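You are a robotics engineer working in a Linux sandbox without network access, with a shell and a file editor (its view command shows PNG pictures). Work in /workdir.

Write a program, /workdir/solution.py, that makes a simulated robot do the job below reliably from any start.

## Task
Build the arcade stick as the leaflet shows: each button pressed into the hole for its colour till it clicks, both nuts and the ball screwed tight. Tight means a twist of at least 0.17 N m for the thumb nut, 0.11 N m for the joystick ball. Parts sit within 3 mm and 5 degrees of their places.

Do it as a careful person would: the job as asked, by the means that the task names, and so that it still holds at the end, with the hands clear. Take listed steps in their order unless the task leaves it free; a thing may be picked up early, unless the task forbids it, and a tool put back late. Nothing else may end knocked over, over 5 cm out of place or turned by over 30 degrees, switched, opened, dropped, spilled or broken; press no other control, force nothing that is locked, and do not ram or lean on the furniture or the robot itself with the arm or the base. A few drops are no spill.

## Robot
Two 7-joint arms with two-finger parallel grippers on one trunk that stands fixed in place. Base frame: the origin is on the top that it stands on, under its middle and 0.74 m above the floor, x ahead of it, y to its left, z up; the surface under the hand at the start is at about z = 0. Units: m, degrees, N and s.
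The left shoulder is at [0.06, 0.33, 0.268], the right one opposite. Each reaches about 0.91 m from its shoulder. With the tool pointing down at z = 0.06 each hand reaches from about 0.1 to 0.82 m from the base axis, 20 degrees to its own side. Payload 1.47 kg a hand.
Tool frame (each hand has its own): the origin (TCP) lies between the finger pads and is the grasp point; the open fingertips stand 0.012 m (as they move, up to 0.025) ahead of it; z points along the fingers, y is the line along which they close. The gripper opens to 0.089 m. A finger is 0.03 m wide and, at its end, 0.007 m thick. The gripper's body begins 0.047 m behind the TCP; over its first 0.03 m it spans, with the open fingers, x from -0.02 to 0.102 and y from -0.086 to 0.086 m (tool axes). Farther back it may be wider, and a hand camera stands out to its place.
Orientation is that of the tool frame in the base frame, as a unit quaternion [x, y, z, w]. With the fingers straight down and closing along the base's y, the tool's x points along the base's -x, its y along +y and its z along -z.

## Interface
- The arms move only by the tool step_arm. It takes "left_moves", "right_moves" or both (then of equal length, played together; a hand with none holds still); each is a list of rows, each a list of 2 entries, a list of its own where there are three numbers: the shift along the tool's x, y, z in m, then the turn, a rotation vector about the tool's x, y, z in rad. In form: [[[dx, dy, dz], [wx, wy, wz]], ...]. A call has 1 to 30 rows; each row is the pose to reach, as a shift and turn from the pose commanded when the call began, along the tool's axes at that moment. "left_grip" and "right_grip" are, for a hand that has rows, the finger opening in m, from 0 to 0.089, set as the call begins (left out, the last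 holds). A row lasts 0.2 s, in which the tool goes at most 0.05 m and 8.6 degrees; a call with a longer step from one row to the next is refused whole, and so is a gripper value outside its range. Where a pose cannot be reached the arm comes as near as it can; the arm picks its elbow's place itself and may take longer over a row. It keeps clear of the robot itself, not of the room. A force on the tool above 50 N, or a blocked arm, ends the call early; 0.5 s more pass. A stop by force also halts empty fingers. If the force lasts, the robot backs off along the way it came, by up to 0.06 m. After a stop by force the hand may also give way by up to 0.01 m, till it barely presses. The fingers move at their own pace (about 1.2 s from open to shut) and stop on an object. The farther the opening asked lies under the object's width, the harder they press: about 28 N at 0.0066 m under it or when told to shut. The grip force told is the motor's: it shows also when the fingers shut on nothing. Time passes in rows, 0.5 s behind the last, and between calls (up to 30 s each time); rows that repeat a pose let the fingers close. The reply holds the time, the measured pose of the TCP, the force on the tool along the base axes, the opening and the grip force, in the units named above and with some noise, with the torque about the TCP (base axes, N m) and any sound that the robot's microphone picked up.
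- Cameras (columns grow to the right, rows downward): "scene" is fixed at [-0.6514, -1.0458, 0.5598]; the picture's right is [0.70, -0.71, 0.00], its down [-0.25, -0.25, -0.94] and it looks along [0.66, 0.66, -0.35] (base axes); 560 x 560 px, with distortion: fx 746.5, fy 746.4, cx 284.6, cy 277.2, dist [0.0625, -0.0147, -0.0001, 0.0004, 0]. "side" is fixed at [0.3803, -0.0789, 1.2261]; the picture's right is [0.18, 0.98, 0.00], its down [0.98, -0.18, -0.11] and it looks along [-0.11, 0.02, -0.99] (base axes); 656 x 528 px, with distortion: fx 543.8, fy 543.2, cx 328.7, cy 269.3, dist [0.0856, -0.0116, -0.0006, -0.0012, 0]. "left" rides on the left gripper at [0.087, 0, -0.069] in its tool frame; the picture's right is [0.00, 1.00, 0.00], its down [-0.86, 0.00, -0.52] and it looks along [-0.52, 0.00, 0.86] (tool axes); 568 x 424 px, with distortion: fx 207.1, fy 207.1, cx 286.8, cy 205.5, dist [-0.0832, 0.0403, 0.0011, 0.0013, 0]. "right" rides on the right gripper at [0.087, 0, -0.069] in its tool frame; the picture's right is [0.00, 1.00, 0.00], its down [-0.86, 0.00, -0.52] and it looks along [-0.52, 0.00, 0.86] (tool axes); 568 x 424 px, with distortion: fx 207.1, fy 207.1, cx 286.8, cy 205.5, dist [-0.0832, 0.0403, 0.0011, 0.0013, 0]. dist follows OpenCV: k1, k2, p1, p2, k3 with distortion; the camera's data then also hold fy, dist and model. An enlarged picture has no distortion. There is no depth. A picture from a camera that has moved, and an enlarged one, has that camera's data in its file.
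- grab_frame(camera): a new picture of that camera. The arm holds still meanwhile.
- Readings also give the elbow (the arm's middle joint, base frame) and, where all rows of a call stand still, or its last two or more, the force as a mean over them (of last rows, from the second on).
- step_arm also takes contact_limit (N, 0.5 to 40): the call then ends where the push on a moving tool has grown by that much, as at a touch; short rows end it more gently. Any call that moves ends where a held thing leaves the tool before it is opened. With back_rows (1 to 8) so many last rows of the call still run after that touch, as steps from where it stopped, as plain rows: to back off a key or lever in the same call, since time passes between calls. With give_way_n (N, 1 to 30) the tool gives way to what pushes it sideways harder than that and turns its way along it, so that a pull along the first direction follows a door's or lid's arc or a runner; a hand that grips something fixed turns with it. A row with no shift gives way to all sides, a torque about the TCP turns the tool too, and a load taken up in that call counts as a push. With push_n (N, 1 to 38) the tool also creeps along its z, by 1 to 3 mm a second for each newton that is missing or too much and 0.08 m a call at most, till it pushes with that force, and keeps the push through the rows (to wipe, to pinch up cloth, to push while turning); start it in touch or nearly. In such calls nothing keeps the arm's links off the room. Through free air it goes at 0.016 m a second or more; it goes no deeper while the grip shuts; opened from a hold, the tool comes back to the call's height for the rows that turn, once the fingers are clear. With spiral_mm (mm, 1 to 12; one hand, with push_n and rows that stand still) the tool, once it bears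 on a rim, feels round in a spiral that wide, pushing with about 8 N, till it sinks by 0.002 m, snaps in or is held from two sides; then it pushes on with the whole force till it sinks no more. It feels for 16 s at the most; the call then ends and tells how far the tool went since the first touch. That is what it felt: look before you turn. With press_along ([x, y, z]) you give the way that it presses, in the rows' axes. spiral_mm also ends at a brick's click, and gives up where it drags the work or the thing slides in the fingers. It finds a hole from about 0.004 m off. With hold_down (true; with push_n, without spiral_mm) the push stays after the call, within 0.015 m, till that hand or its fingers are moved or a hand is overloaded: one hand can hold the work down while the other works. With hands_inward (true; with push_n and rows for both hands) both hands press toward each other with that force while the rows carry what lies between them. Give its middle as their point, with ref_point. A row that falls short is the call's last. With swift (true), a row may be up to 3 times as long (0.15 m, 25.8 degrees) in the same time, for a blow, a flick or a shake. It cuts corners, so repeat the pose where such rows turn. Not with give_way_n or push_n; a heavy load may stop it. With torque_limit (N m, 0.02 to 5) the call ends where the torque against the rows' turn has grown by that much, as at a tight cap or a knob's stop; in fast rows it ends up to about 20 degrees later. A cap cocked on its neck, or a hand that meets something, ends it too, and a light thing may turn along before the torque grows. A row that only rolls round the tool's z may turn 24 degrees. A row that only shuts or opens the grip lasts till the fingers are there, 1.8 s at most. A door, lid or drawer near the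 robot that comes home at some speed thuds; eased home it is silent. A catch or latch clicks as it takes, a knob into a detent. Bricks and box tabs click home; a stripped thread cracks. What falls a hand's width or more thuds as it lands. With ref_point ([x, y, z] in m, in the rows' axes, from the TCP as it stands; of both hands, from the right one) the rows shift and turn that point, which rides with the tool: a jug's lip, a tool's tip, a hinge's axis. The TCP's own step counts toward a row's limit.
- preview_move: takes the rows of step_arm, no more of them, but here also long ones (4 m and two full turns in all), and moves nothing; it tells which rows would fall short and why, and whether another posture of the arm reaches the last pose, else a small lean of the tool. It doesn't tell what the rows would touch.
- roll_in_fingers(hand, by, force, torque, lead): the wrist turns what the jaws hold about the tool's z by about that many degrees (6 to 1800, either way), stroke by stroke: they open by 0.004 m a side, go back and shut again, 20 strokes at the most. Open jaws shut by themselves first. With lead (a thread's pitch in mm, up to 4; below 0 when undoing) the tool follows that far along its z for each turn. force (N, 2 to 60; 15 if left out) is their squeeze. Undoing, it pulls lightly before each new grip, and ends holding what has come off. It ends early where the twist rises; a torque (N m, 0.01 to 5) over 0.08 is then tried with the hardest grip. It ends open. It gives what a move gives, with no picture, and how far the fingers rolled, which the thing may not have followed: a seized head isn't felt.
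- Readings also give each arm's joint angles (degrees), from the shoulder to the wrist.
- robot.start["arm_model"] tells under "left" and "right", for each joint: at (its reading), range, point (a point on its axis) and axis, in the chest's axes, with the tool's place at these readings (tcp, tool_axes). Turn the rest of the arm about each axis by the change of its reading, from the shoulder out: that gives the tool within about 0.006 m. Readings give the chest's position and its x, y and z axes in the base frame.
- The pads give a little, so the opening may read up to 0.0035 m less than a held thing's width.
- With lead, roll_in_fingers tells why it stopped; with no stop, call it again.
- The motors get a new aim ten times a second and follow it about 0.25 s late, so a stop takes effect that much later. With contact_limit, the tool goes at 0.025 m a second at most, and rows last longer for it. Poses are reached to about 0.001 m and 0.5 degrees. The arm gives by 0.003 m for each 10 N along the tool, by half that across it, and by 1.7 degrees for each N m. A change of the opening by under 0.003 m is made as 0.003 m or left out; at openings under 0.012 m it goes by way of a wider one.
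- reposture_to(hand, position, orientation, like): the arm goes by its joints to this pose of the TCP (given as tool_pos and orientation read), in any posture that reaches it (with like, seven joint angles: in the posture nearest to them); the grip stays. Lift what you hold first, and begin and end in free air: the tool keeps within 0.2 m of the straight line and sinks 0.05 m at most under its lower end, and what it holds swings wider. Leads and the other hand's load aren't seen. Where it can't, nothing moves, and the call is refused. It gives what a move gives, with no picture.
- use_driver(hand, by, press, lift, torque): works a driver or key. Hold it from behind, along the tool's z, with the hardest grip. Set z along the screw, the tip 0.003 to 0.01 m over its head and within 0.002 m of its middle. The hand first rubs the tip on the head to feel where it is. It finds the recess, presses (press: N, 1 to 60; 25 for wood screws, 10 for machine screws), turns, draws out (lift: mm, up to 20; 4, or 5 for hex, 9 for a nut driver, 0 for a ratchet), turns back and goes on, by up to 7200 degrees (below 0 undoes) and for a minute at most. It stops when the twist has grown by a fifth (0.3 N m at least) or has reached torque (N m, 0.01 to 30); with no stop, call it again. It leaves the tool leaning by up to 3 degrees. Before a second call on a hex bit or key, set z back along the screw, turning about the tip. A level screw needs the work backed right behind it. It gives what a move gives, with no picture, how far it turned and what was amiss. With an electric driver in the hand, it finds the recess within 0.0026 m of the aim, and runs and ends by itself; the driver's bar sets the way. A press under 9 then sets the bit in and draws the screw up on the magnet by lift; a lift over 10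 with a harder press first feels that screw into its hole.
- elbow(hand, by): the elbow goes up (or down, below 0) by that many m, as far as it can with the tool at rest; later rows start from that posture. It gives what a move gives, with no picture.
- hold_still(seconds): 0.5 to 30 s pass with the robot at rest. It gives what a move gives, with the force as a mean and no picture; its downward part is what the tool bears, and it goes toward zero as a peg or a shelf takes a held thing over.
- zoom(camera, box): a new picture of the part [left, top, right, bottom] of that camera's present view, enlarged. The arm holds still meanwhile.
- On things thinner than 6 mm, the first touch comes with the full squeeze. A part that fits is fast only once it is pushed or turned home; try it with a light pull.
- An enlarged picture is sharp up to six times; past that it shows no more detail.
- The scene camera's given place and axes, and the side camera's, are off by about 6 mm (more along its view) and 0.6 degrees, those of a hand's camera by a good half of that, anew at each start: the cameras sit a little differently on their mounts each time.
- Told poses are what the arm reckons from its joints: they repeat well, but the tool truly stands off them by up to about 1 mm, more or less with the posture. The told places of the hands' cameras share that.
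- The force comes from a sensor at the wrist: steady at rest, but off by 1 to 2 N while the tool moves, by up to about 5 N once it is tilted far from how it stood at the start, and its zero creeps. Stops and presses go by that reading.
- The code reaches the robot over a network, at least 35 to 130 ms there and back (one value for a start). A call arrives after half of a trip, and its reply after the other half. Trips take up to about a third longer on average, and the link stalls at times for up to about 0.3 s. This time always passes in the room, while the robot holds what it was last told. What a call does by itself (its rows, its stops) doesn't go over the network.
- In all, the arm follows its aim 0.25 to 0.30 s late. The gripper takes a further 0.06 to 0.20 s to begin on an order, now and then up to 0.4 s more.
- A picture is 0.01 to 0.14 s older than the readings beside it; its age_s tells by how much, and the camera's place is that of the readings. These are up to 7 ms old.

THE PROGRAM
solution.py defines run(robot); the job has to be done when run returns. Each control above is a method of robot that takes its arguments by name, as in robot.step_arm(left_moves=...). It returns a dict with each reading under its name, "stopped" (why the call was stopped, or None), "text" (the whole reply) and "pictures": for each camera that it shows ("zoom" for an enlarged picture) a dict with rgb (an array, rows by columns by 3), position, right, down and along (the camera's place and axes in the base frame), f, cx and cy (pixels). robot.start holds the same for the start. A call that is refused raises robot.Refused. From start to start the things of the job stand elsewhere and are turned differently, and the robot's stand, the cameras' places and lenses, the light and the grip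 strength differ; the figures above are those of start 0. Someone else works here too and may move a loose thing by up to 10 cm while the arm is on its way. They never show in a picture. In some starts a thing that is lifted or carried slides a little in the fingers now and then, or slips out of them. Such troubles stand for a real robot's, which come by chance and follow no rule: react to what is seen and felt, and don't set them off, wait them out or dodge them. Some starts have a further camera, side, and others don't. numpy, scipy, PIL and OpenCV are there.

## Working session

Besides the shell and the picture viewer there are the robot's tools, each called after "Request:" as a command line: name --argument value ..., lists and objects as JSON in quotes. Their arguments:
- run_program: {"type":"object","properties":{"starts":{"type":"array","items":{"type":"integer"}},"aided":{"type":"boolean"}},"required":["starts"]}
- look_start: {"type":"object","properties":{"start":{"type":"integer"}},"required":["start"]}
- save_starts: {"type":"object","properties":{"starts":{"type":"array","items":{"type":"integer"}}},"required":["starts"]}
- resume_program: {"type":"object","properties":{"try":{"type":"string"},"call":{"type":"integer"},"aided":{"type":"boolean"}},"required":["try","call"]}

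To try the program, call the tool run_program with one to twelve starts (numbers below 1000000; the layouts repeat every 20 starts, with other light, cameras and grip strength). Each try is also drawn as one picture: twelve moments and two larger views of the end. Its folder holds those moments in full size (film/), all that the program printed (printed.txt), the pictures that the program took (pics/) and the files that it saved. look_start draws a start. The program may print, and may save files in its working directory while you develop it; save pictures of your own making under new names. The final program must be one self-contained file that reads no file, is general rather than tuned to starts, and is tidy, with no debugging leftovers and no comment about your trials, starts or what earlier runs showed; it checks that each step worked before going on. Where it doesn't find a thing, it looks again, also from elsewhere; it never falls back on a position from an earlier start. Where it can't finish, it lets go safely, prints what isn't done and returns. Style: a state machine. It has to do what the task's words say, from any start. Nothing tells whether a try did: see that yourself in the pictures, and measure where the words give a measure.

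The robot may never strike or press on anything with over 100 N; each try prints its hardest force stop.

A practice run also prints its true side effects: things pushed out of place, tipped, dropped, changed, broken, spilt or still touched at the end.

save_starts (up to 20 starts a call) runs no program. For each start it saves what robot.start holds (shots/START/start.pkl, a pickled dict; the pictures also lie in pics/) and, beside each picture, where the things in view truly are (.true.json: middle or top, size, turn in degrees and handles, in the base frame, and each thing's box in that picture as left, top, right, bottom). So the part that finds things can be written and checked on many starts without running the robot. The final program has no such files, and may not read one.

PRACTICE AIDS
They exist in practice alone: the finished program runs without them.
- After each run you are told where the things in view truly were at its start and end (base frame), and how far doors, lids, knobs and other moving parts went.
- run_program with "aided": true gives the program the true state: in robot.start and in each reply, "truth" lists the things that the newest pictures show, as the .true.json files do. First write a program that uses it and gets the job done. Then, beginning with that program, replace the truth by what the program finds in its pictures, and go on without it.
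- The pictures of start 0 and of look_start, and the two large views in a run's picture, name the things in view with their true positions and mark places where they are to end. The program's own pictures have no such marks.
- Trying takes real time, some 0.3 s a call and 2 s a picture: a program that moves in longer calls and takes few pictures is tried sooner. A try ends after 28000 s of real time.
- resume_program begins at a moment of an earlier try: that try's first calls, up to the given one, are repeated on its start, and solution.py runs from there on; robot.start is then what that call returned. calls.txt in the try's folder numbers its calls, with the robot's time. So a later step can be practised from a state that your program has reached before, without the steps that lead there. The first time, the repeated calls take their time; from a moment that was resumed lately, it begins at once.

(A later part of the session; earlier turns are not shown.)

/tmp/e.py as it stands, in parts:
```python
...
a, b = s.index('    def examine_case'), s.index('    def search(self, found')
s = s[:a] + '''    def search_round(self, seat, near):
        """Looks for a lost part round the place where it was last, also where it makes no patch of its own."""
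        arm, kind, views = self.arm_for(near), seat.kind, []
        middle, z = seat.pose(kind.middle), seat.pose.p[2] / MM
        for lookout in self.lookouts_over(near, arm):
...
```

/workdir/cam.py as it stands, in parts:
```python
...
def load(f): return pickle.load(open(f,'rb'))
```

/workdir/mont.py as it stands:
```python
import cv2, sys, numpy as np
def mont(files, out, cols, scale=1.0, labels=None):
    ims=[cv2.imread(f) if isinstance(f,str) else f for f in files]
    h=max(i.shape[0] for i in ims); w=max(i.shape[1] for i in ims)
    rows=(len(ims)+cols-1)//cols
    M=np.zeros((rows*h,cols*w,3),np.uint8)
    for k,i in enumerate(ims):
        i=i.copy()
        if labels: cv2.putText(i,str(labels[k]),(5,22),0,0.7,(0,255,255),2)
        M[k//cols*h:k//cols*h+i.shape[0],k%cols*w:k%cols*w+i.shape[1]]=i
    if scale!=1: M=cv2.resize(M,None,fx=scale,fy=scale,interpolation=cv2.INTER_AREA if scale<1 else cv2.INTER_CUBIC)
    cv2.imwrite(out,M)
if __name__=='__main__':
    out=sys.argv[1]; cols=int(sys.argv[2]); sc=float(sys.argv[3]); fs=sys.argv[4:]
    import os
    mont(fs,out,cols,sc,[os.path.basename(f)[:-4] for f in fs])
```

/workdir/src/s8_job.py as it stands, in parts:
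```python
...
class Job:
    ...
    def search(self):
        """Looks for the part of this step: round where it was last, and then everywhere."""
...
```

Request:
run_program --starts '[200,201,202,203,204,205,206,207,208,209]'

```text
start 200: the program ran to its end; ended at 1367 s after 857 calls; force stops 0; side effects: none; picture: runs/074_start200/film.png
truly, at the start (base frame, m): circuit board middle [0.506, 0.297, 0.017], turned -131.0 degrees; joystick unit middle [0.477, -0.035, 0.039], turned -14.0 degrees; button panel middle [0.27, 0.296, 0.026], turned -108.0 degrees; shaft sleeve middle [0.459, -0.187, 0.023], turned -28.0 degrees; dust washer middle [0.454, -0.425, 0.019], turned -90.0 degrees; thumb nut middle [0.3, -0.307, 0.007], turned 4.0 degrees; thumb nut middle [0.377, -0.319, 0.007], turned -135.0 degrees; orange arcade button middle [0.351, -0.532, 0.015], turned -153.0 degrees; teal arcade button middle [0.132, 0.022, 0.015], turned -54.0 degrees; white arcade button middle [0.135, -0.065, 0.015], turned -141.0 degrees; purple arcade button middle [0.175, -0.239, 0.015], turned -50.0 degrees; teal arcade button middle [0.388, -0.26, 0.015], turned 61.0 degrees; purple arcade button middle [0.151, -0.55, 0.015], turned 78.0 degrees; orange arcade button middle [0.623, -0.377, 0.015], turned -5.0 degrees; white arcade button middle [0.171, -0.451, 0.015], turned -15.0 degrees; start button middle [0.428, -0.108, 0.015], turned -42.0 degrees
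truly, at the end (base frame, m): circuit board middle [0.297, -0.092, 0.018], turned -90.0 degrees; joystick unit middle [0.289, 0.034, 0.047], turned -89.0 degrees; button panel middle [0.298, -0.051, 0.048], turned -90.0 degrees; shaft sleeve middle [0.289, 0.033, 0.06], turned -73.0 degrees; dust washer middle [0.289, 0.033, 0.051], turned -42.0 degrees; thumb nut middle [0.359, 0.071, 0.057], turned 91.0 degrees; thumb nut middle [0.235, -0.173, 0.057], turned 42.0 degrees; orange arcade button middle [0.303, -0.036, 0.046], turned -91.0 degrees; teal arcade button middle [0.318, -0.074, 0.046], turned -38.0 degrees; white arcade button middle [0.318, -0.112, 0.046], turned -156.0 degrees; purple arcade button middle [0.278, -0.074, 0.046], turned 40.0 degrees; teal arcade button middle [0.263, -0.036, 0.046], turned 106.0 degrees; purple arcade button middle [0.311, -0.15, 0.046], turned 153.0 degrees; orange arcade button middle [0.278, -0.112, 0.046], turned 160.0 degrees; white arcade button middle [0.271, -0.15, 0.046], turned 89.0 degrees; start button middle [0.35, -0.016, 0.046], turned -147.0 degrees
APPROACH: the left arm finds no way to its place
The arcade stick is built.

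start 201: the program ran to its end; ended at 2930 s after 1346 calls; force stops 0; side effects: none; picture: runs/074_start201/film.png
truly, at the start (base frame, m): circuit board middle [0.395, 0.528, 0.016], turned 116.0 degrees; joystick unit middle [0.397, 0.295, 0.039], turned -102.0 degrees; button panel middle [0.195, 0.543, 0.026], turned -101.0 degrees; shaft sleeve middle [0.494, 0.052, 0.015], turned 29.0 degrees; dust washer middle [0.404, -0.175, 0.019], turned -90.0 degrees; thumb nut middle [0.328, -0.072, 0.007], turned 164.0 degrees; thumb nut middle [0.223, -0.138, 0.007], turned 16.0 degrees; orange arcade button middle [0.498, -0.144, 0.015], turned -11.0 degrees; teal arcade button middle [0.323, -0.243, 0.015], turned -108.0 degrees; white arcade button middle [0.493, -0.022, 0.015], turned -106.0 degrees; purple arcade button middle [0.08, -0.121, 0.015], turned 80.0 degrees; teal arcade button middle [0.166, -0.013, 0.015], turned 29.0 degrees; purple arcade button middle [0.079, 0.202, 0.015], turned 8.0 degrees; orange arcade button middle [0.165, -0.251, 0.015], turned -163.0 degrees; white arcade button middle [0.438, 0.117, 0.015], turned 109.0 degrees; start button middle [0.301, -0.148, 0.015], turned 133.0 degrees
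truly, at the end (base frame, m): circuit board middle [0.244, 0.162, 0.018], turned -90.0 degrees; joystick unit middle [0.236, 0.287, 0.047], turned -90.0 degrees; button panel middle [0.244, 0.202, 0.048], turned -90.0 degrees; shaft sleeve middle [0.494, 0.052, 0.015], turned 29.0 degrees; dust washer middle [0.404, -0.175, 0.019], turned -90.0 degrees; thumb nut middle [0.183, 0.08, 0.057], turned -66.0 degrees; thumb nut middle [0.305, 0.325, 0.057], turned 123.0 degrees; orange arcade button middle [0.249, 0.217, 0.046], turned 124.0 degrees; teal arcade button middle [0.209, 0.217, 0.046], turned -32.0 degrees; white arcade button middle [0.493, -0.022, 0.015], turned -106.0 degrees; purple arcade button middle [0.258, 0.103, 0.046], turned 81.0 degrees; teal arcade button middle [0.264, 0.179, 0.046], turned 89.0 degrees; purple arcade button middle [0.224, 0.179, 0.046], turned 114.0 degrees; orange arcade button middle [0.235, -0.002, -0.006], turned -142.0 degrees; white arcade button middle [0.264, 0.141, 0.046], turned 132.0 degrees; start button middle [0.296, 0.237, 0.046], turned 141.0 degrees
APPROACH: the left arm finds no way to its place
CARRY: the left hand was stopped short: stopped in row 8 (left hand): the held thing left the tool; the commanded pose is now the measured one
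LOCATE: the white button is not where it was
CARRY: the left hand was stopped short: stopped in row 15 (left hand): the held thing left the tool; the commanded pose is now the measured one
PICK: the fingers met something on their way to the orange button
PICK: the fingers met something on their way to the orange button
LOCATE: the orange button is not where it was
PICK: the fingers met something on their way to the orange button
PICK: the fingers met something on their way to the orange button
PICK: the fingers met something on their way to the orange button
LOCATE: the orange button is not where it was
PICK: the fingers met something on their way to the orange button
PICK: the fingers met something on their way to the orange button
PICK: the fingers met something on their way to the orange button
PICK: the fingers met something on their way to the orange button
LOCATE: the orange button is not where it was
LOCATE: the orange button is not where it was
LOCATE: the orange button is not where it was
LOCATE: the orange button is not where it was
LOCATE: the orange button is not where it was
PICK: the fingers met something on their way to the orange button
LOCATE: the orange button is not where it was
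PICK: the fingers met something on their way to the orange button
PICK: the fingers met something on their way to the orange button
Not done: orange button, white button, sleeve, washer, ball

start 202: the program ran to its end; ended at 1352 s after 863 calls; force stops 0; side effects: none; picture: runs/074_start202/film.png
truly, at the start (base frame, m): circuit board middle [0.48, 0.474, 0.019], turned -164.0 degrees; joystick unit middle [0.514, 0.356, 0.039], turned -65.0 degrees; button panel middle [0.219, 0.598, 0.026], turned -81.0 degrees; shaft sleeve middle [0.523, 0.031, 0.015], turned -67.0 degrees; dust washer middle [0.45, -0.153, 0.019], turned -91.0 degrees; thumb nut middle [0.382, -0.137, 0.007], turned 82.0 degrees; thumb nut middle [0.525, 0.197, 0.007], turned 8.0 degrees; orange arcade button middle [0.245, -0.046, 0.015], turned -171.0 degrees; teal arcade button middle [0.133, -0.158, 0.015], turned -66.0 degrees; white arcade button middle [0.216, 0.051, 0.015], turned 109.0 degrees; purple arcade button middle [0.518, 0.076, 0.015], turned -173.0 degrees; teal arcade button middle [0.259, -0.151, 0.015], turned -5.0 degrees; purple arcade button middle [0.545, -0.206, 0.015], turned 169.0 degrees; orange arcade button middle [0.428, 0.166, 0.015], turned -21.0 degrees; white arcade button middle [0.358, -0.061, 0.015], turned -116.0 degrees; start button middle [0.389, 0.054, 0.015], turned -179.0 degrees
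truly, at the end (base frame, m): circuit board middle [0.29, 0.211, 0.018], turned -91.0 degrees; joystick unit middle [0.284, 0.336, 0.047], turned 180.0 degrees; button panel middle [0.291, 0.25, 0.048], turned -91.0 degrees; shaft sleeve middle [0.284, 0.335, 0.06], turned 99.0 degrees; dust washer middle [0.284, 0.335, 0.051], turned -30.0 degrees; thumb nut middle [0.355, 0.371, 0.057], turned -119.0 degrees; thumb nut middle [0.226, 0.13, 0.057], turned -180.0 degrees; orange arcade button middle [0.297, 0.265, 0.046], turned -130.0 degrees; teal arcade button middle [0.257, 0.266, 0.046], turned -23.0 degrees; white arcade button middle [0.31, 0.189, 0.046], turned 108.0 degrees; purple arcade button middle [0.271, 0.227, 0.046], turned -9.0 degrees; teal arcade button middle [0.311, 0.227, 0.046], turned 9.0 degrees; purple arcade button middle [0.303, 0.151, 0.046], turned -102.0 degrees; orange arcade button middle [0.27, 0.189, 0.046], turned -115.0 degrees; white arcade button middle [0.263, 0.152, 0.046], turned -72.0 degrees; start button middle [0.344, 0.284, 0.046], turned -135.0 degrees
CARRY: the left hand was stopped short: stopped in row 19 (left hand): the held thing left the tool; the commanded pose is now the measured one
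The arcade stick is built.

start 203: the program ran to its end; ended at 1655 s after 1011 calls; force stops 0; side effects: none; picture: runs/074_start203/film.png
truly, at the start (base frame, m): circuit board middle [0.465, 0.527, 0.019], turned 108.0 degrees; joystick unit middle [0.393, 0.164, 0.039], turned -8.0 degrees; button panel middle [0.212, 0.552, 0.026], turned -70.0 degrees; shaft sleeve middle [0.46, 0.154, 0.015], turned -96.0 degrees; dust washer middle [0.404, -0.175, 0.019], turned -90.0 degrees; thumb nut middle [0.324, -0.005, 0.007], turned 30.0 degrees; thumb nut middle [0.115, -0.042, 0.007], turned -55.0 degrees; orange arcade button middle [0.524, -0.098, 0.015], turned 117.0 degrees; teal arcade button middle [0.202, 0.008, 0.015], turned 77.0 degrees; white arcade button middle [0.103, -0.236, 0.015], turned -124.0 degrees; purple arcade button middle [0.234, -0.057, 0.015], turned -75.0 degrees; teal arcade button middle [0.494, -0.179, 0.015], turned -45.0 degrees; purple arcade button middle [0.026, -0.106, 0.015], turned -120.0 degrees; orange arcade button middle [0.185, -0.193, 0.015], turned 82.0 degrees; white arcade button middle [0.325, -0.145, 0.015], turned 124.0 degrees; start button middle [0.481, 0.22, 0.015], turned 155.0 degrees
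truly, at the end (base frame, m): circuit board middle [0.246, 0.161, 0.018], turned -89.0 degrees; joystick unit middle [0.237, 0.286, 0.047], turned 1.0 degrees; button panel middle [0.245, 0.202, 0.048], turned -90.0 degrees; shaft sleeve middle [0.237, 0.286, 0.06], turned -97.0 degrees; dust washer middle [0.237, 0.287, 0.051], turned -7.0 degrees; thumb nut middle [0.184, 0.079, 0.057], turned 71.0 degrees; thumb nut middle [0.306, 0.324, 0.057], turned 122.0 degrees; orange arcade button middle [0.25, 0.217, 0.046], turned -92.0 degrees; teal arcade button middle [0.21, 0.216, 0.046], turned 161.0 degrees; white arcade button middle [0.22, 0.102, 0.046], turned -140.0 degrees; purple arcade button middle [0.26, 0.103, 0.046], turned -59.0 degrees; teal arcade button middle [0.266, 0.179, 0.046], turned 60.0 degrees; purple arcade button middle [0.226, 0.179, 0.046], turned -150.0 degrees; orange arcade button middle [0.226, 0.141, 0.046], turned 37.0 degrees; white arcade button middle [0.266, 0.141, 0.046], turned 170.0 degrees; start button middle [0.297, 0.237, 0.046], turned -55.0 degrees
CARRY: the left hand was stopped short: stopped in row 8 (left hand): the held thing left the tool; the commanded pose is now the measured one
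CARRY: the left hand was stopped short: stopped in row 17 (left hand): the held thing left the tool; the commanded pose is now the measured one
The arcade stick is built.

start 204: the program ran to its end; ended at 1662 s after 1038 calls; force stops 0; side effects: none; picture: runs/074_start204/film.png
truly, at the start (base frame, m): circuit board middle [0.489, 0.525, 0.019], turned 111.0 degrees; joystick unit middle [0.453, 0.208, 0.039], turned -101.0 degrees; button panel middle [0.189, 0.596, 0.026], turned -75.0 degrees; shaft sleeve middle [0.453, -0.212, 0.015], turned -10.0 degrees; dust washer middle [0.424, -0.115, 0.019], turned -92.0 degrees; thumb nut middle [0.274, 0.051, 0.007], turned 159.0 degrees; thumb nut middle [0.547, 0.295, 0.007], turned 150.0 degrees; orange arcade button middle [0.534, -0.052, 0.015], turned -43.0 degrees; teal arcade button middle [0.33, 0.057, 0.015], turned -170.0 degrees; white arcade button middle [0.305, -0.066, 0.015], turned 177.0 degrees; purple arcade button middle [0.337, -0.149, 0.015], turned 107.0 degrees; teal arcade button middle [0.089, 0.1, 0.015], turned 106.0 degrees; purple arcade button middle [0.5, -0.156, 0.015], turned -168.0 degrees; orange arcade button middle [0.165, -0.052, 0.015], turned -97.0 degrees; white arcade button middle [0.205, -0.277, 0.015], turned 99.0 degrees; start button middle [0.211, -0.184, 0.015], turned -83.0 degrees
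truly, at the end (base frame, m): circuit board middle [0.294, 0.212, 0.018], turned -90.0 degrees; joystick unit middle [0.286, 0.337, 0.047], turned 91.0 degrees; button panel middle [0.294, 0.251, 0.048], turned -90.0 degrees; shaft sleeve middle [0.286, 0.337, 0.06], turned 71.0 degrees; dust washer middle [0.286, 0.337, 0.051], turned -69.0 degrees; thumb nut middle [0.356, 0.374, 0.057], turned -6.0 degrees; thumb nut middle [0.232, 0.13, 0.057], turned -26.0 degrees; orange arcade button middle [0.299, 0.266, 0.046], turned 1.0 degrees; teal arcade button middle [0.259, 0.266, 0.046], turned -111.0 degrees; white arcade button middle [0.314, 0.19, 0.046], turned 117.0 degrees; purple arcade button middle [0.308, 0.152, 0.046], turned 153.0 degrees; teal arcade button middle [0.314, 0.228, 0.046], turned 121.0 degrees; purple arcade button middle [0.274, 0.228, 0.046], turned -171.0 degrees; orange arcade button middle [0.274, 0.19, 0.046], turned -4.0 degrees; white arcade button middle [0.268, 0.152, 0.046], turned 140.0 degrees; start button middle [0.346, 0.286, 0.046], turned -24.0 degrees
LOCATE: the orange button is not where it was
CARRY: the right arm finds no way to its place
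CARRY: the right arm finds no way to its place
CARRY: the right arm finds no way to its place
CARRY: the left hand was stopped short: stopped in row 21 (left hand): the held thing left the tool; the commanded pose is now the measured one
The arcade stick is built.

start 205: the program ran to its end; ended at 1684 s after 996 calls; force stops 0; side effects: none; picture: runs/074_start205/film.png
truly, at the start (base frame, m): circuit board middle [0.448, 0.174, 0.018], turned 166.0 degrees; joystick unit middle [0.407, 0.025, 0.039], turned 130.0 degrees; button panel middle [0.225, 0.211, 0.026], turned -100.0 degrees; shaft sleeve middle [0.503, -0.367, 0.015], turned -168.0 degrees; dust washer middle [0.404, -0.475, 0.019], turned -90.0 degrees; thumb nut middle [0.156, -0.484, 0.007], turned 28.0 degrees; thumb nut middle [0.484, -0.001, 0.007], turned -60.0 degrees; orange arcade button middle [0.445, -0.131, 0.015], turned 175.0 degrees; teal arcade button middle [0.375, -0.195, 0.015], turned -122.0 degrees; white arcade button middle [0.275, -0.311, 0.015], turned 132.0 degrees; purple arcade button middle [0.234, -0.59, 0.015], turned 36.0 degrees; teal arcade button middle [0.13, -0.239, 0.015], turned 89.0 degrees; purple arcade button middle [0.469, -0.296, 0.015], turned 174.0 degrees; orange arcade button middle [0.19, -0.375, 0.015], turned 162.0 degrees; white arcade button middle [-0.009, -0.427, 0.015], turned 128.0 degrees; start button middle [0.4, -0.071, 0.015], turned 77.0 degrees
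truly, at the end (base frame, m): circuit board middle [0.242, -0.146, 0.018], turned -91.0 degrees; joystick unit middle [0.237, -0.021, 0.047], turned 180.0 degrees; button panel middle [0.244, -0.106, 0.048], turned -91.0 degrees; shaft sleeve middle [0.237, -0.021, 0.06], turned 27.0 degrees; dust washer middle [0.237, -0.021, 0.051], turned -76.0 degrees; thumb nut middle [0.179, -0.227, 0.057], turned -111.0 degrees; thumb nut middle [0.308, 0.014, 0.057], turned -91.0 degrees; orange arcade button middle [0.249, -0.091, 0.046], turned 128.0 degrees; teal arcade button middle [0.263, -0.129, 0.046], turned -123.0 degrees; white arcade button middle [0.263, -0.167, 0.046], turned -109.0 degrees; purple arcade button middle [0.256, -0.205, 0.046], turned 154.0 degrees; teal arcade button middle [0.209, -0.09, 0.046], turned -2.0 degrees; purple arcade button middle [0.223, -0.128, 0.046], turned -113.0 degrees; orange arcade button middle [0.223, -0.166, 0.046], turned 175.0 degrees; white arcade button middle [0.216, -0.204, 0.046], turned 141.0 degrees; start button middle [0.296, -0.072, 0.046], turned 91.0 degrees
LOCATE: the thumb nut is not where it was
INSERT: the white button does not go into its seat
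ALIGN: the white button doesn't sit in the fingers as it should
The arcade stick is built.

start 206: the program ran to its end; ended at 1514 s after 884 calls; force stops 0; side effects: none; picture: runs/074_start206/film.png
truly, at the start (base frame, m): circuit board middle [0.405, 0.496, 0.019], turned 113.0 degrees; joystick unit middle [0.447, 0.241, 0.039], turned -99.0 degrees; button panel middle [0.166, 0.554, 0.026], turned -89.0 degrees; shaft sleeve middle [0.228, 0.007, 0.015], turned -9.0 degrees; dust washer middle [0.404, -0.175, 0.019], turned -90.0 degrees; thumb nut middle [0.136, -0.143, 0.007], turned -86.0 degrees; thumb nut middle [0.51, 0.165, 0.007], turned 27.0 degrees; orange arcade button middle [0.474, -0.048, 0.015], turned 28.0 degrees; teal arcade button middle [0.064, 0.234, 0.015], turned 150.0 degrees; white arcade button middle [0.162, -0.013, 0.015], turned 15.0 degrees; purple arcade button middle [0.307, -0.192, 0.015], turned -62.0 degrees; teal arcade button middle [0.212, -0.102, 0.015], turned 46.0 degrees; purple arcade button middle [0.058, -0.064, 0.015], turned 86.0 degrees; orange arcade button middle [0.339, -0.02, 0.015], turned 105.0 degrees; white arcade button middle [0.477, 0.101, 0.015], turned 113.0 degrees; start button middle [0.232, -0.174, 0.015], turned 81.0 degrees
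truly, at the end (base frame, m): circuit board middle [0.238, 0.167, 0.018], turned -90.0 degrees; joystick unit middle [0.23, 0.292, 0.047], turned -89.0 degrees; button panel middle [0.238, 0.207, 0.048], turned -90.0 degrees; shaft sleeve middle [0.231, 0.292, 0.06], turned -8.0 degrees; dust washer middle [0.231, 0.293, 0.051], turned 2.0 degrees; thumb nut middle [0.3, 0.329, 0.057], turned 66.0 degrees; thumb nut middle [0.175, 0.086, 0.057], turned -157.0 degrees; orange arcade button middle [0.218, 0.146, 0.046], turned -32.0 degrees; teal arcade button middle [0.203, 0.222, 0.046], turned -104.0 degrees; white arcade button middle [0.258, 0.146, 0.046], turned 29.0 degrees; purple arcade button middle [0.252, 0.108, 0.046], turned -18.0 degrees; teal arcade button middle [0.258, 0.184, 0.046], turned 76.0 degrees; purple arcade button middle [0.218, 0.184, 0.046], turned 146.0 degrees; orange arcade button middle [0.243, 0.222, 0.046], turned 165.0 degrees; white arcade button middle [0.212, 0.108, 0.046], turned 158.0 degrees; start button middle [0.29, 0.242, 0.046], turned 126.0 degrees
APPROACH: the left arm finds no way to its place
LOCATE: the thumb nut is not where it was
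The arcade stick is built.

start 207: the program ran to its end; ended at 1573 s after 978 calls; force stops 0; side effects: none; picture: runs/074_start207/film.png
truly, at the start (base frame, m): circuit board middle [0.481, 0.465, 0.014], turned 87.0 degrees; joystick unit middle [0.434, 0.092, 0.039], turned -170.0 degrees; button panel middle [0.247, 0.396, 0.026], turned -98.0 degrees; shaft sleeve middle [0.257, -0.298, 0.015], turned 140.0 degrees; dust washer middle [0.449, -0.382, 0.019], turned -92.0 degrees; thumb nut middle [0.267, -0.252, 0.007], turned -134.0 degrees; thumb nut middle [0.156, -0.128, 0.007], turned -85.0 degrees; orange arcade button middle [0.53, -0.112, 0.015], turned -134.0 degrees; teal arcade button middle [0.141, 0.047, 0.015], turned 120.0 degrees; white arcade button middle [0.308, -0.381, 0.015], turned 178.0 degrees; purple arcade button middle [0.522, -0.002, 0.015], turned 49.0 degrees; teal arcade button middle [0.099, -0.03, 0.015], turned 141.0 degrees; purple arcade button middle [0.263, -0.187, 0.015], turned -63.0 degrees; orange arcade button middle [0.193, -0.218, 0.015], turned -167.0 degrees; white arcade button middle [0.383, -0.265, 0.015], turned -74.0 degrees; start button middle [0.368, -0.202, 0.015], turned 140.0 degrees
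truly, at the end (base frame, m): circuit board middle [0.298, 0.009, 0.018], turned -90.0 degrees; joystick unit middle [0.289, 0.134, 0.047], turned 91.0 degrees; button panel middle [0.298, 0.049, 0.048], turned -90.0 degrees; shaft sleeve middle [0.289, 0.134, 0.06], turned -172.0 degrees; dust washer middle [0.29, 0.134, 0.051], turned -15.0 degrees; thumb nut middle [0.236, -0.073, 0.057], turned -54.0 degrees; thumb nut middle [0.359, 0.171, 0.057], turned -58.0 degrees; orange arcade button middle [0.278, -0.012, 0.046], turned 167.0 degrees; teal arcade button middle [0.318, 0.026, 0.046], turned 120.0 degrees; white arcade button middle [0.318, -0.012, 0.046], turned -92.0 degrees; purple arcade button middle [0.278, 0.026, 0.046], turned -101.0 degrees; teal arcade button middle [0.263, 0.064, 0.046], turned 170.0 degrees; purple arcade button middle [0.312, -0.05, 0.046], turned -63.0 degrees; orange arcade button middle [0.303, 0.064, 0.046], turned -61.0 degrees; white arcade button middle [0.272, -0.05, 0.046], turned 1.0 degrees; start button middle [0.35, 0.084, 0.046], turned 156.0 degrees
CARRY: the right arm finds no way to its place
CARRY: the right arm finds no way to its place
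CARRY: the right arm finds no way to its place
CARRY: the right arm finds no way to its place
The arcade stick is built.

start 208: the program ran to its end; ended at 1456 s after 925 calls; force stops 0; side effects: none; picture: runs/074_start208/film.png
truly, at the start (base frame, m): circuit board middle [0.521, 0.458, 0.019], turned -77.0 degrees; joystick unit middle [0.482, 0.232, 0.039], turned -74.0 degrees; button panel middle [0.277, 0.496, 0.026], turned -115.0 degrees; shaft sleeve middle [0.351, -0.023, 0.015], turned 168.0 degrees; dust washer middle [0.439, -0.174, 0.019], turned -90.0 degrees; thumb nut middle [0.282, -0.048, 0.007], turned -34.0 degrees; thumb nut middle [0.564, 0.106, 0.007], turned 69.0 degrees; orange arcade button middle [0.252, -0.113, 0.015], turned -6.0 degrees; teal arcade button middle [0.324, -0.118, 0.015], turned 102.0 degrees; white arcade button middle [0.444, -0.267, 0.015], turned 34.0 degrees; purple arcade button middle [0.594, -0.201, 0.015], turned -82.0 degrees; teal arcade button middle [0.19, -0.273, 0.015], turned -78.0 degrees; purple arcade button middle [0.096, -0.176, 0.015], turned 24.0 degrees; orange arcade button middle [0.251, -0.297, 0.015], turned 30.0 degrees; white arcade button middle [0.121, 0.129, 0.015], turned 91.0 degrees; start button middle [0.527, 0.003, 0.015], turned -178.0 degrees
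truly, at the end (base frame, m): circuit board middle [0.293, 0.112, 0.018], turned -92.0 degrees; joystick unit middle [0.289, 0.237, 0.047], turned -91.0 degrees; button panel middle [0.294, 0.151, 0.048], turned -92.0 degrees; shaft sleeve middle [0.289, 0.237, 0.06], turned -120.0 degrees; dust washer middle [0.289, 0.237, 0.051], turned -44.0 degrees; thumb nut middle [0.36, 0.272, 0.057], turned 118.0 degrees; thumb nut middle [0.228, 0.032, 0.057], turned -112.0 degrees; orange arcade button middle [0.299, 0.166, 0.046], turned 8.0 degrees; teal arcade button middle [0.313, 0.128, 0.046], turned 114.0 degrees; white arcade button middle [0.312, 0.09, 0.046], turned 107.0 degrees; purple arcade button middle [0.305, 0.052, 0.046], turned 36.0 degrees; teal arcade button middle [0.259, 0.167, 0.046], turned -22.0 degrees; purple arcade button middle [0.273, 0.129, 0.046], turned -10.0 degrees; orange arcade button middle [0.272, 0.091, 0.046], turned 101.0 degrees; white arcade button middle [0.265, 0.053, 0.046], turned 59.0 degrees; start button middle [0.347, 0.185, 0.046], turned -30.0 degrees
INSERT: the thumb nut does not go into its seat
CARRY: the right arm finds no way to its place
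The arcade stick is built.

start 209: the program ran to its end; ended at 1713 s after 1015 calls; force stops 0; side effects: none; picture: runs/074_start209/film.png
truly, at the start (base frame, m): circuit board middle [0.503, 0.007, 0.019], turned 26.0 degrees; joystick unit middle [0.439, -0.192, 0.039], turned 86.0 degrees; button panel middle [0.232, 0.09, 0.026], turned -110.0 degrees; shaft sleeve middle [0.375, -0.697, 0.015], turned 13.0 degrees; dust washer middle [0.431, -0.59, 0.019], turned -96.0 degrees; thumb nut middle [0.351, -0.427, 0.007], turned 147.0 degrees; thumb nut middle [0.336, -0.527, 0.007], turned 140.0 degrees; orange arcade button middle [0.143, -0.425, 0.015], turned -104.0 degrees; teal arcade button middle [0.158, -0.108, 0.015], turned -177.0 degrees; white arcade button middle [0.081, -0.516, 0.015], turned 47.0 degrees; purple arcade button middle [0.228, -0.437, 0.015], turned 85.0 degrees; teal arcade button middle [0.033, -0.436, 0.015], turned 81.0 degrees; purple arcade button middle [0.135, -0.251, 0.015], turned 162.0 degrees; orange arcade button middle [0.529, -0.585, 0.015], turned 39.0 degrees; white arcade button middle [0.442, -0.692, 0.015], turned -110.0 degrees; start button middle [0.425, -0.272, 0.015], turned -11.0 degrees
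truly, at the end (base frame, m): circuit board middle [0.288, -0.293, 0.018], turned -91.0 degrees; joystick unit middle [0.282, -0.168, 0.047], turned -180.0 degrees; button panel middle [0.289, -0.253, 0.048], turned -91.0 degrees; shaft sleeve middle [0.282, -0.168, 0.06], turned 78.0 degrees; dust washer middle [0.282, -0.168, 0.051], turned -96.0 degrees; thumb nut middle [0.225, -0.374, 0.057], turned 59.0 degrees; thumb nut middle [0.352, -0.132, 0.057], turned -53.0 degrees; orange arcade button middle [0.268, -0.313, 0.046], turned 29.0 degrees; teal arcade button middle [0.309, -0.276, 0.046], turned 123.0 degrees; white arcade button middle [0.262, -0.351, 0.046], turned 166.0 degrees; purple arcade button middle [0.302, -0.352, 0.046], turned 84.0 degrees; teal arcade button middle [0.254, -0.237, 0.046], turned -98.0 degrees; purple arcade button middle [0.269, -0.275, 0.046], turned 131.0 degrees; orange arcade button middle [0.294, -0.238, 0.046], turned 98.0 degrees; white arcade button middle [0.308, -0.314, 0.046], turned 25.0 degrees; start button middle [0.342, -0.218, 0.046], turned 33.0 degrees
CARRY: the right hand was stopped short: stopped in row 7 (right hand): the held thing left the tool; the commanded pose is now the measured one
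LOCATE: the teal button is not where it was
The arcade stick is built.
```

```bash
cd /workdir && cp solution.py bak/solution_074.py && cp -r src bak/src_074 && for s in 200 201; do ls runs/074_start$s | head -12; ls runs/074_start$s/pics | wc -l; ls runs/074_start$s/film | tr '\n' ' '; done; ls runs/074_start201/pics | tail -4; grep -c . runs/074_start201/calls.txt
```

```text
calls.txt
film
film.png
pics
printed.txt
solution.py
466
00_0s.png 01_47s.png 02_80s.png 03_136s.png 04_192s.png 05_310s.png 06_449s.png 07_666s.png 08_782s.png 09_964s.png 10_1127s.png 11_1367s.png calls.txt
film
film.png
pics
printed.txt
solution.py
1154
00_0s.png 01_73s.png 02_123s.png 03_241s.png 04_506s.png 05_714s.png 06_977s.png 07_1211s.png 08_1662s.png 09_2329s.png 10_2608s.png 11_2930s.png 998_left.json
998_left.png
999_zoom.json
999_zoom.png
1343
```

View /workdir/runs/074_start201/film.png

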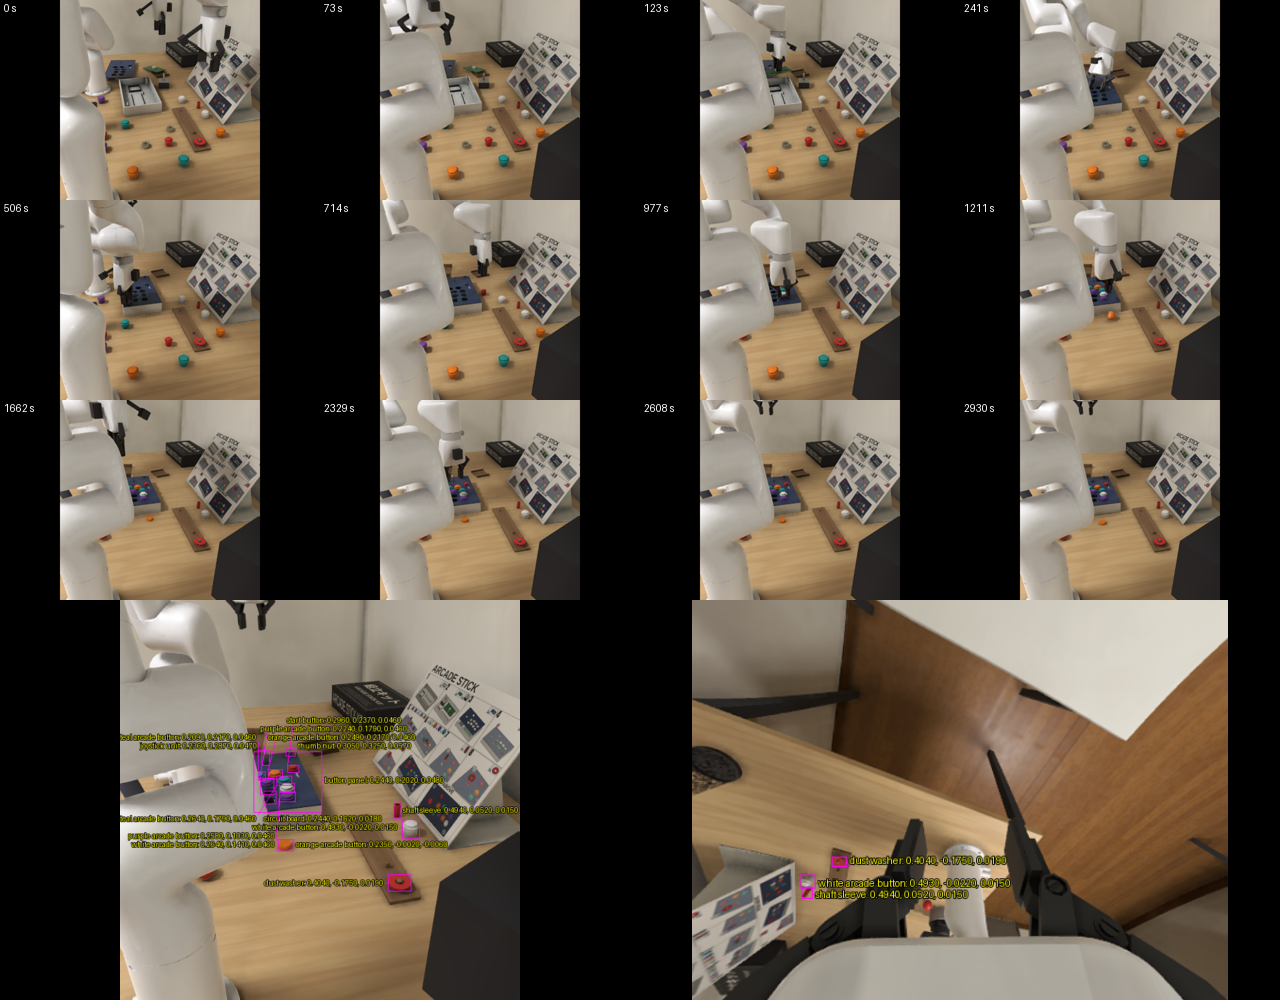

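```bash
cd /workdir && python3 - <<'E'
import glob,re
from mont import mont
fs=[];ls=[]
for s in (200,202,203,204,205,206,207,208,209):
    ps=sorted(glob.glob(f'runs/074_start{s}/pics/*.png'),key=lambda p:int(re.search(r'/(\d+)_[a-z]+\.png',p)[1]))
    fs.append(ps[-1]); ls.append(str(s))
mont(fs,'my/a.png',3,0.7,ls)
E
awk '{print $1,$2,$4}' runs/074_start201/calls.txt | awk '$2>1150 && $2<1480' | awk '{if($3=="zoom"||$3=="grab_frame"){printf "%s:%s ", $1, substr($3,1,1)} else if($3!="preview_move") printf "%s@%s:%s ", $1,$2,substr($3,1,2)}'; echo; head -3 runs/074_start201/calls.txt; cat runs/074_start201/pics/998_left.json | head -c 600
```

```text
710@1151.5:st 711@1154.2:re 713@1156.8:st 714:g 715:z 716:z 717:z 718:z 719@1163.2:st 720:z 721@1165.8:st 722@1167.9:st 723@1169.0:st 724:z 726@1173.0:st 727@1174.6:st 728@1176.0:st 729@1177.5:st 731@1179.2:st 732@1180.6:re 733:g 734:z 735:z 736:z 737@1187.9:re 738@1189.5:st 739@1193.0:re 741@1194.8:st 742:g 743:z 744:z 745@1201.2:st 746:z 747@1203.8:st 748@1205.6:st 749@1206.7:st 750:z 752@1210.9:st 753@1212.7:st 754@1214.0:st 756@1215.5:st 757@1216.9:re 758:g 759:z 760:z 761:z 762:z 763:z 764@1244.3:re 765:g 766:z 767:z 768:z 769@1260.2:re 770:g 771:z 772:z 773@1273.2:re 774:g 775:z 776:z 777:z 778@1291.5:re 779:g 780:z 781@1300.0:re 782:g 783:z 784@1308.9:re 785:g 786@1312.0:re 787:g 788@1315.9:re 789:g 790@1319.1:re 791:g 792:z 793:z 794@1331.7:re 795:g 796@1335.9:re 797@1339.2:re 798:g 799:z 800:z 801@1350.7:re 802:g 803@1354.2:re 804:g 805:z 806@1359.9:re 807:g 808:z 809:z 810:z 811:z 812@1371.4:re 813@1375.1:re 814:g 815:z 816:z 817:z 818:z 819@1396.8:re 820:g 821:z 822:z 823:z 824:z 825:z 826@1446.5:re 827:g 828:z 829:z 830@1455.8:re 831:g 832:z 833:z 834@1476.2:re 835:g 836:z 
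1 1.3 s step_arm
2 3.1 s step_arm
3 6.8 s reposture_to
{"position": [0.3861, 0.0818, 0.3997], "right": [-0.9052, 0.4249, 0.0002], "down": [0.3643, 0.7759, 0.5149], "along": [0.2186, 0.4663, -0.8573], "f": 207.1, "cx": 286.8, "cy": 205.5, "fy": 207.1, "dist": [-0.0832, 0.0403, 0.0011, 0.0013, 0], "model": "radial", "age_s": 0.046}
```

View /workdir/my/a.png

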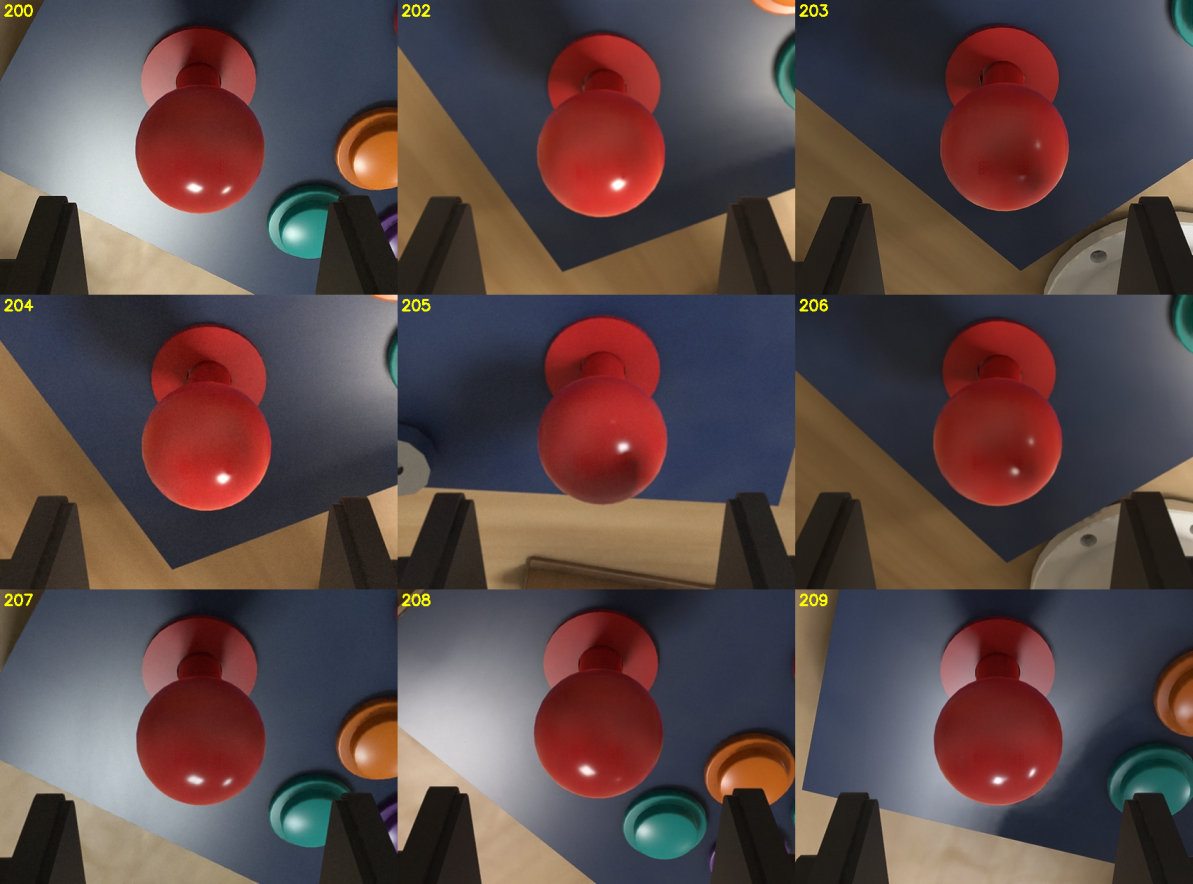

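```bash
cd /workdir && python3 - <<'E'
import glob,re,json
import numpy as np
from mont import mont
ps=sorted(glob.glob('runs/074_start201/pics/*.png'),key=lambda p:int(re.search(r'/(\d+)_[a-z]+\.png',p)[1]))
calls=[l.split() for l in open('runs/074_start201/calls.txt')]
pc=[c for c in calls if c[3] in('zoom','grab_frame')]
print(len(ps),len(pc),ps[0])
off=len(ps)-len(pc)
P=np.array([0.235,-0.002,0.003]); fs=[];ls=[]
for c,p in zip(pc,ps[off:]):
    if int(c[0])<752 or 'zoom' not in p: continue
    j=json.load(open(p[:-4]+'.json')); d=P-np.array(j['position']); z=d@j['along']
    u=j['cx']+j['f']*(d@j['right'])/z; v=j['cy']+j['f']*(d@j['down'])/z
    if z>0 and 150<u<420 and 100<v<320: fs.append(p); ls.append(c[0])
print(list(zip(ls,[f.split('/')[-1] for f in fs])))
k=[0,1,2,3,4,5,6,7,len(fs)-1]
mont([fs[i] for i in k],'my/a.png',3,0.7,[ls[i] for i in k])
E
grep -n "def identify" -B2 -A62 src/s4_see.py
```

```text
577 573 runs/074_start201/pics/000_scene.png
[('759', '822_zoom.png'), ('766', '829_zoom.png'), ('775', '838_zoom.png'), ('780', '844_zoom.png'), ('783', '847_zoom.png'), ('815', '880_zoom.png'), ('909', '979_zoom.png'), ('914', '984_zoom.png'), ('933', '1003_zoom.png'), ('1000', '1072_zoom.png'), ('1022', '1094_zoom.png'), ('1045', '1118_zoom.png'), ('1055', '1128_zoom.png'), ('1068', '1141_zoom.png'), ('1086', '1160_zoom.png'), ('1095', '1169_zoom.png'), ('1107', '1181_zoom.png'), ('1130', '1205_zoom.png'), ('1146', '1221_zoom.png'), ('1154', '1229_zoom.png'), ('1165', '1240_zoom.png'), ('1186', '1262_zoom.png'), ('1195', '1271_zoom.png'), ('1208', '1284_zoom.png'), ('1226', '1303_zoom.png'), ('1236', '1313_zoom.png'), ('1248', '1325_zoom.png'), ('1266', '1343_zoom.png'), ('1283', '1361_zoom.png'), ('1302', '1380_zoom.png'), ('1311', '1389_zoom.png'), ('1323',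 '1401_zoom.png'), ('1334', '1413_zoom.png')]
219-
220-
221:def identify(view, place, levels, lost, blockers=()):
222-    """The part that an enlarged view shows at that place, or None.
223-
224-    levels holds the kinds that it may be, with the heights that they may rest on. Only the lost kind may have toppled."""
225-    best, best_score = None, 0.45 if lost in levels and lost.hue != "grey" else 0.6
226-    for group, kind in itertools.product(range(3), levels):
227-        for weight, ways in attitudes(kind)[group:group + 1] if group == 0 or kind is lost else []:
228-            for (yaw, tilt), level in itertools.product(ways, levels[kind]):
229-                if weight <= best_score:
230-                    break
231-                guess = kind.resting(UP * level * MM, yaw, tilt)
232-                shown = guess(kind.middle)[2] + (4 * MM if kind in (THUMB_NUT, JOYSTICK) else 0)
233-                guess = guess.shifted(view.on_plane(view.project(place), shown) * [1, 1, 0])
234-                fit = fit_model(kind.model, guess, [view], rest_freedom(kind, tilt), 7 * MM, blockers)
235-                afloat = fit.pose(kind.skin)[:, 2].min() > (level + 13) * MM
236-                if fit.count > 20 and fit.support * weight > best_score and not afloat:
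237-                    best, best_score = Part(kind, fit.pose), fit.support * weight
238-    return best
239-
240-
241-def likeliest(model, guesses, view):
242-    """Slides each guess about, to where its outline matches the view best; gives the best of them."""
243-    shifts = Grid((-0.06, -0.06), (0.061, 0.061), 4 * MM).points().reshape(-1, 3)
244-    ranked = []
245-    for guess in guesses:
246-        slides, drops = view.project(guess.p + shifts) - view.project(guess.p), []
247-        for edges in model(guess.inverse()(view.pose.p)):
248-            pixels, _, normals, scale = (column[edges.valid] for column in crossings(view, guess, edges))
249-            if len(pixels):
250-                across = pixels[:, None] + (normals * scale[:, None])[:, None] * np.array([[-4], [4]]) * MM
251-                level = edges.contrast(view.colours(across + slides[:, None, None]))
252-                drop = level[:, :, 0] - level[:, :, 1]
253-                drops.append(np.linalg.norm(drop, axis=-1) if drop.ndim == 3 else drop)
254-        scores = np.clip(np.hstack(drops), 0, 8).mean(axis=1)
255-        ranked.append((scores.max(), guess.shifted(shifts[scores.argmax()])))
256-    return [guess for _, guess in sorted(ranked, key=lambda entry: -entry[0])[:12]]
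257-
258-
259-def find_fallen(kind, views, near, blockers):
260-    """The best fit of a large part that has fallen near that place and may lie in any attitude."""
261-    place = np.append(near[:2], FLOOR_Z * MM)
262-    guesses = [kind.resting(place, yaw, tilt) for tilt in range(0, 91, 15) for yaw in range(0, 360 if tilt else 90, 15)]
263-    guesses = [guess for view in views for guess in likeliest(kind.model, guesses, view)]
264-    return best_fit(kind.model, guesses, views, freedom((8, 8, 8), (12, 12, 12)), 8 * MM, blockers)
265-
266-
267-def ball_attitude(view, pose):
268-    """The ball's pose as its bore tells it, or None if the bore doesn't show."""
269-    centre = pose(BALL_CENTRE)
270-    directions = unit(np.random.default_rng(0).normal(size=(6000, 3)))
271-    directions = directions[directions @ unit(view.pose.p - centre) > 0.3]
272-    points = centre + directions * BALL_CENTRE[2]
273-    red = view.colours(view.project(points))[:, 0]
274-    bore = view.sees(points) & (red < 0.45 * np.median(red))
275-    axis = -unit(directions[bore].sum(axis=0))
276-    if bore.sum() < 20 or np.mean(directions[bore] @ -axis > np.cos(0.3)) < 0.8:
277-        return None
278-    R = tipped(heading(axis), np.degrees(np.arccos(axis[2])))
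279-    return Pose(centre - R @ BALL_CENTRE, R)
280-
281-
282-def leaflet_plans(view):
283-    """The corners of each dark patch with teal in it that may be the leaflet's plan of the panel."""
```

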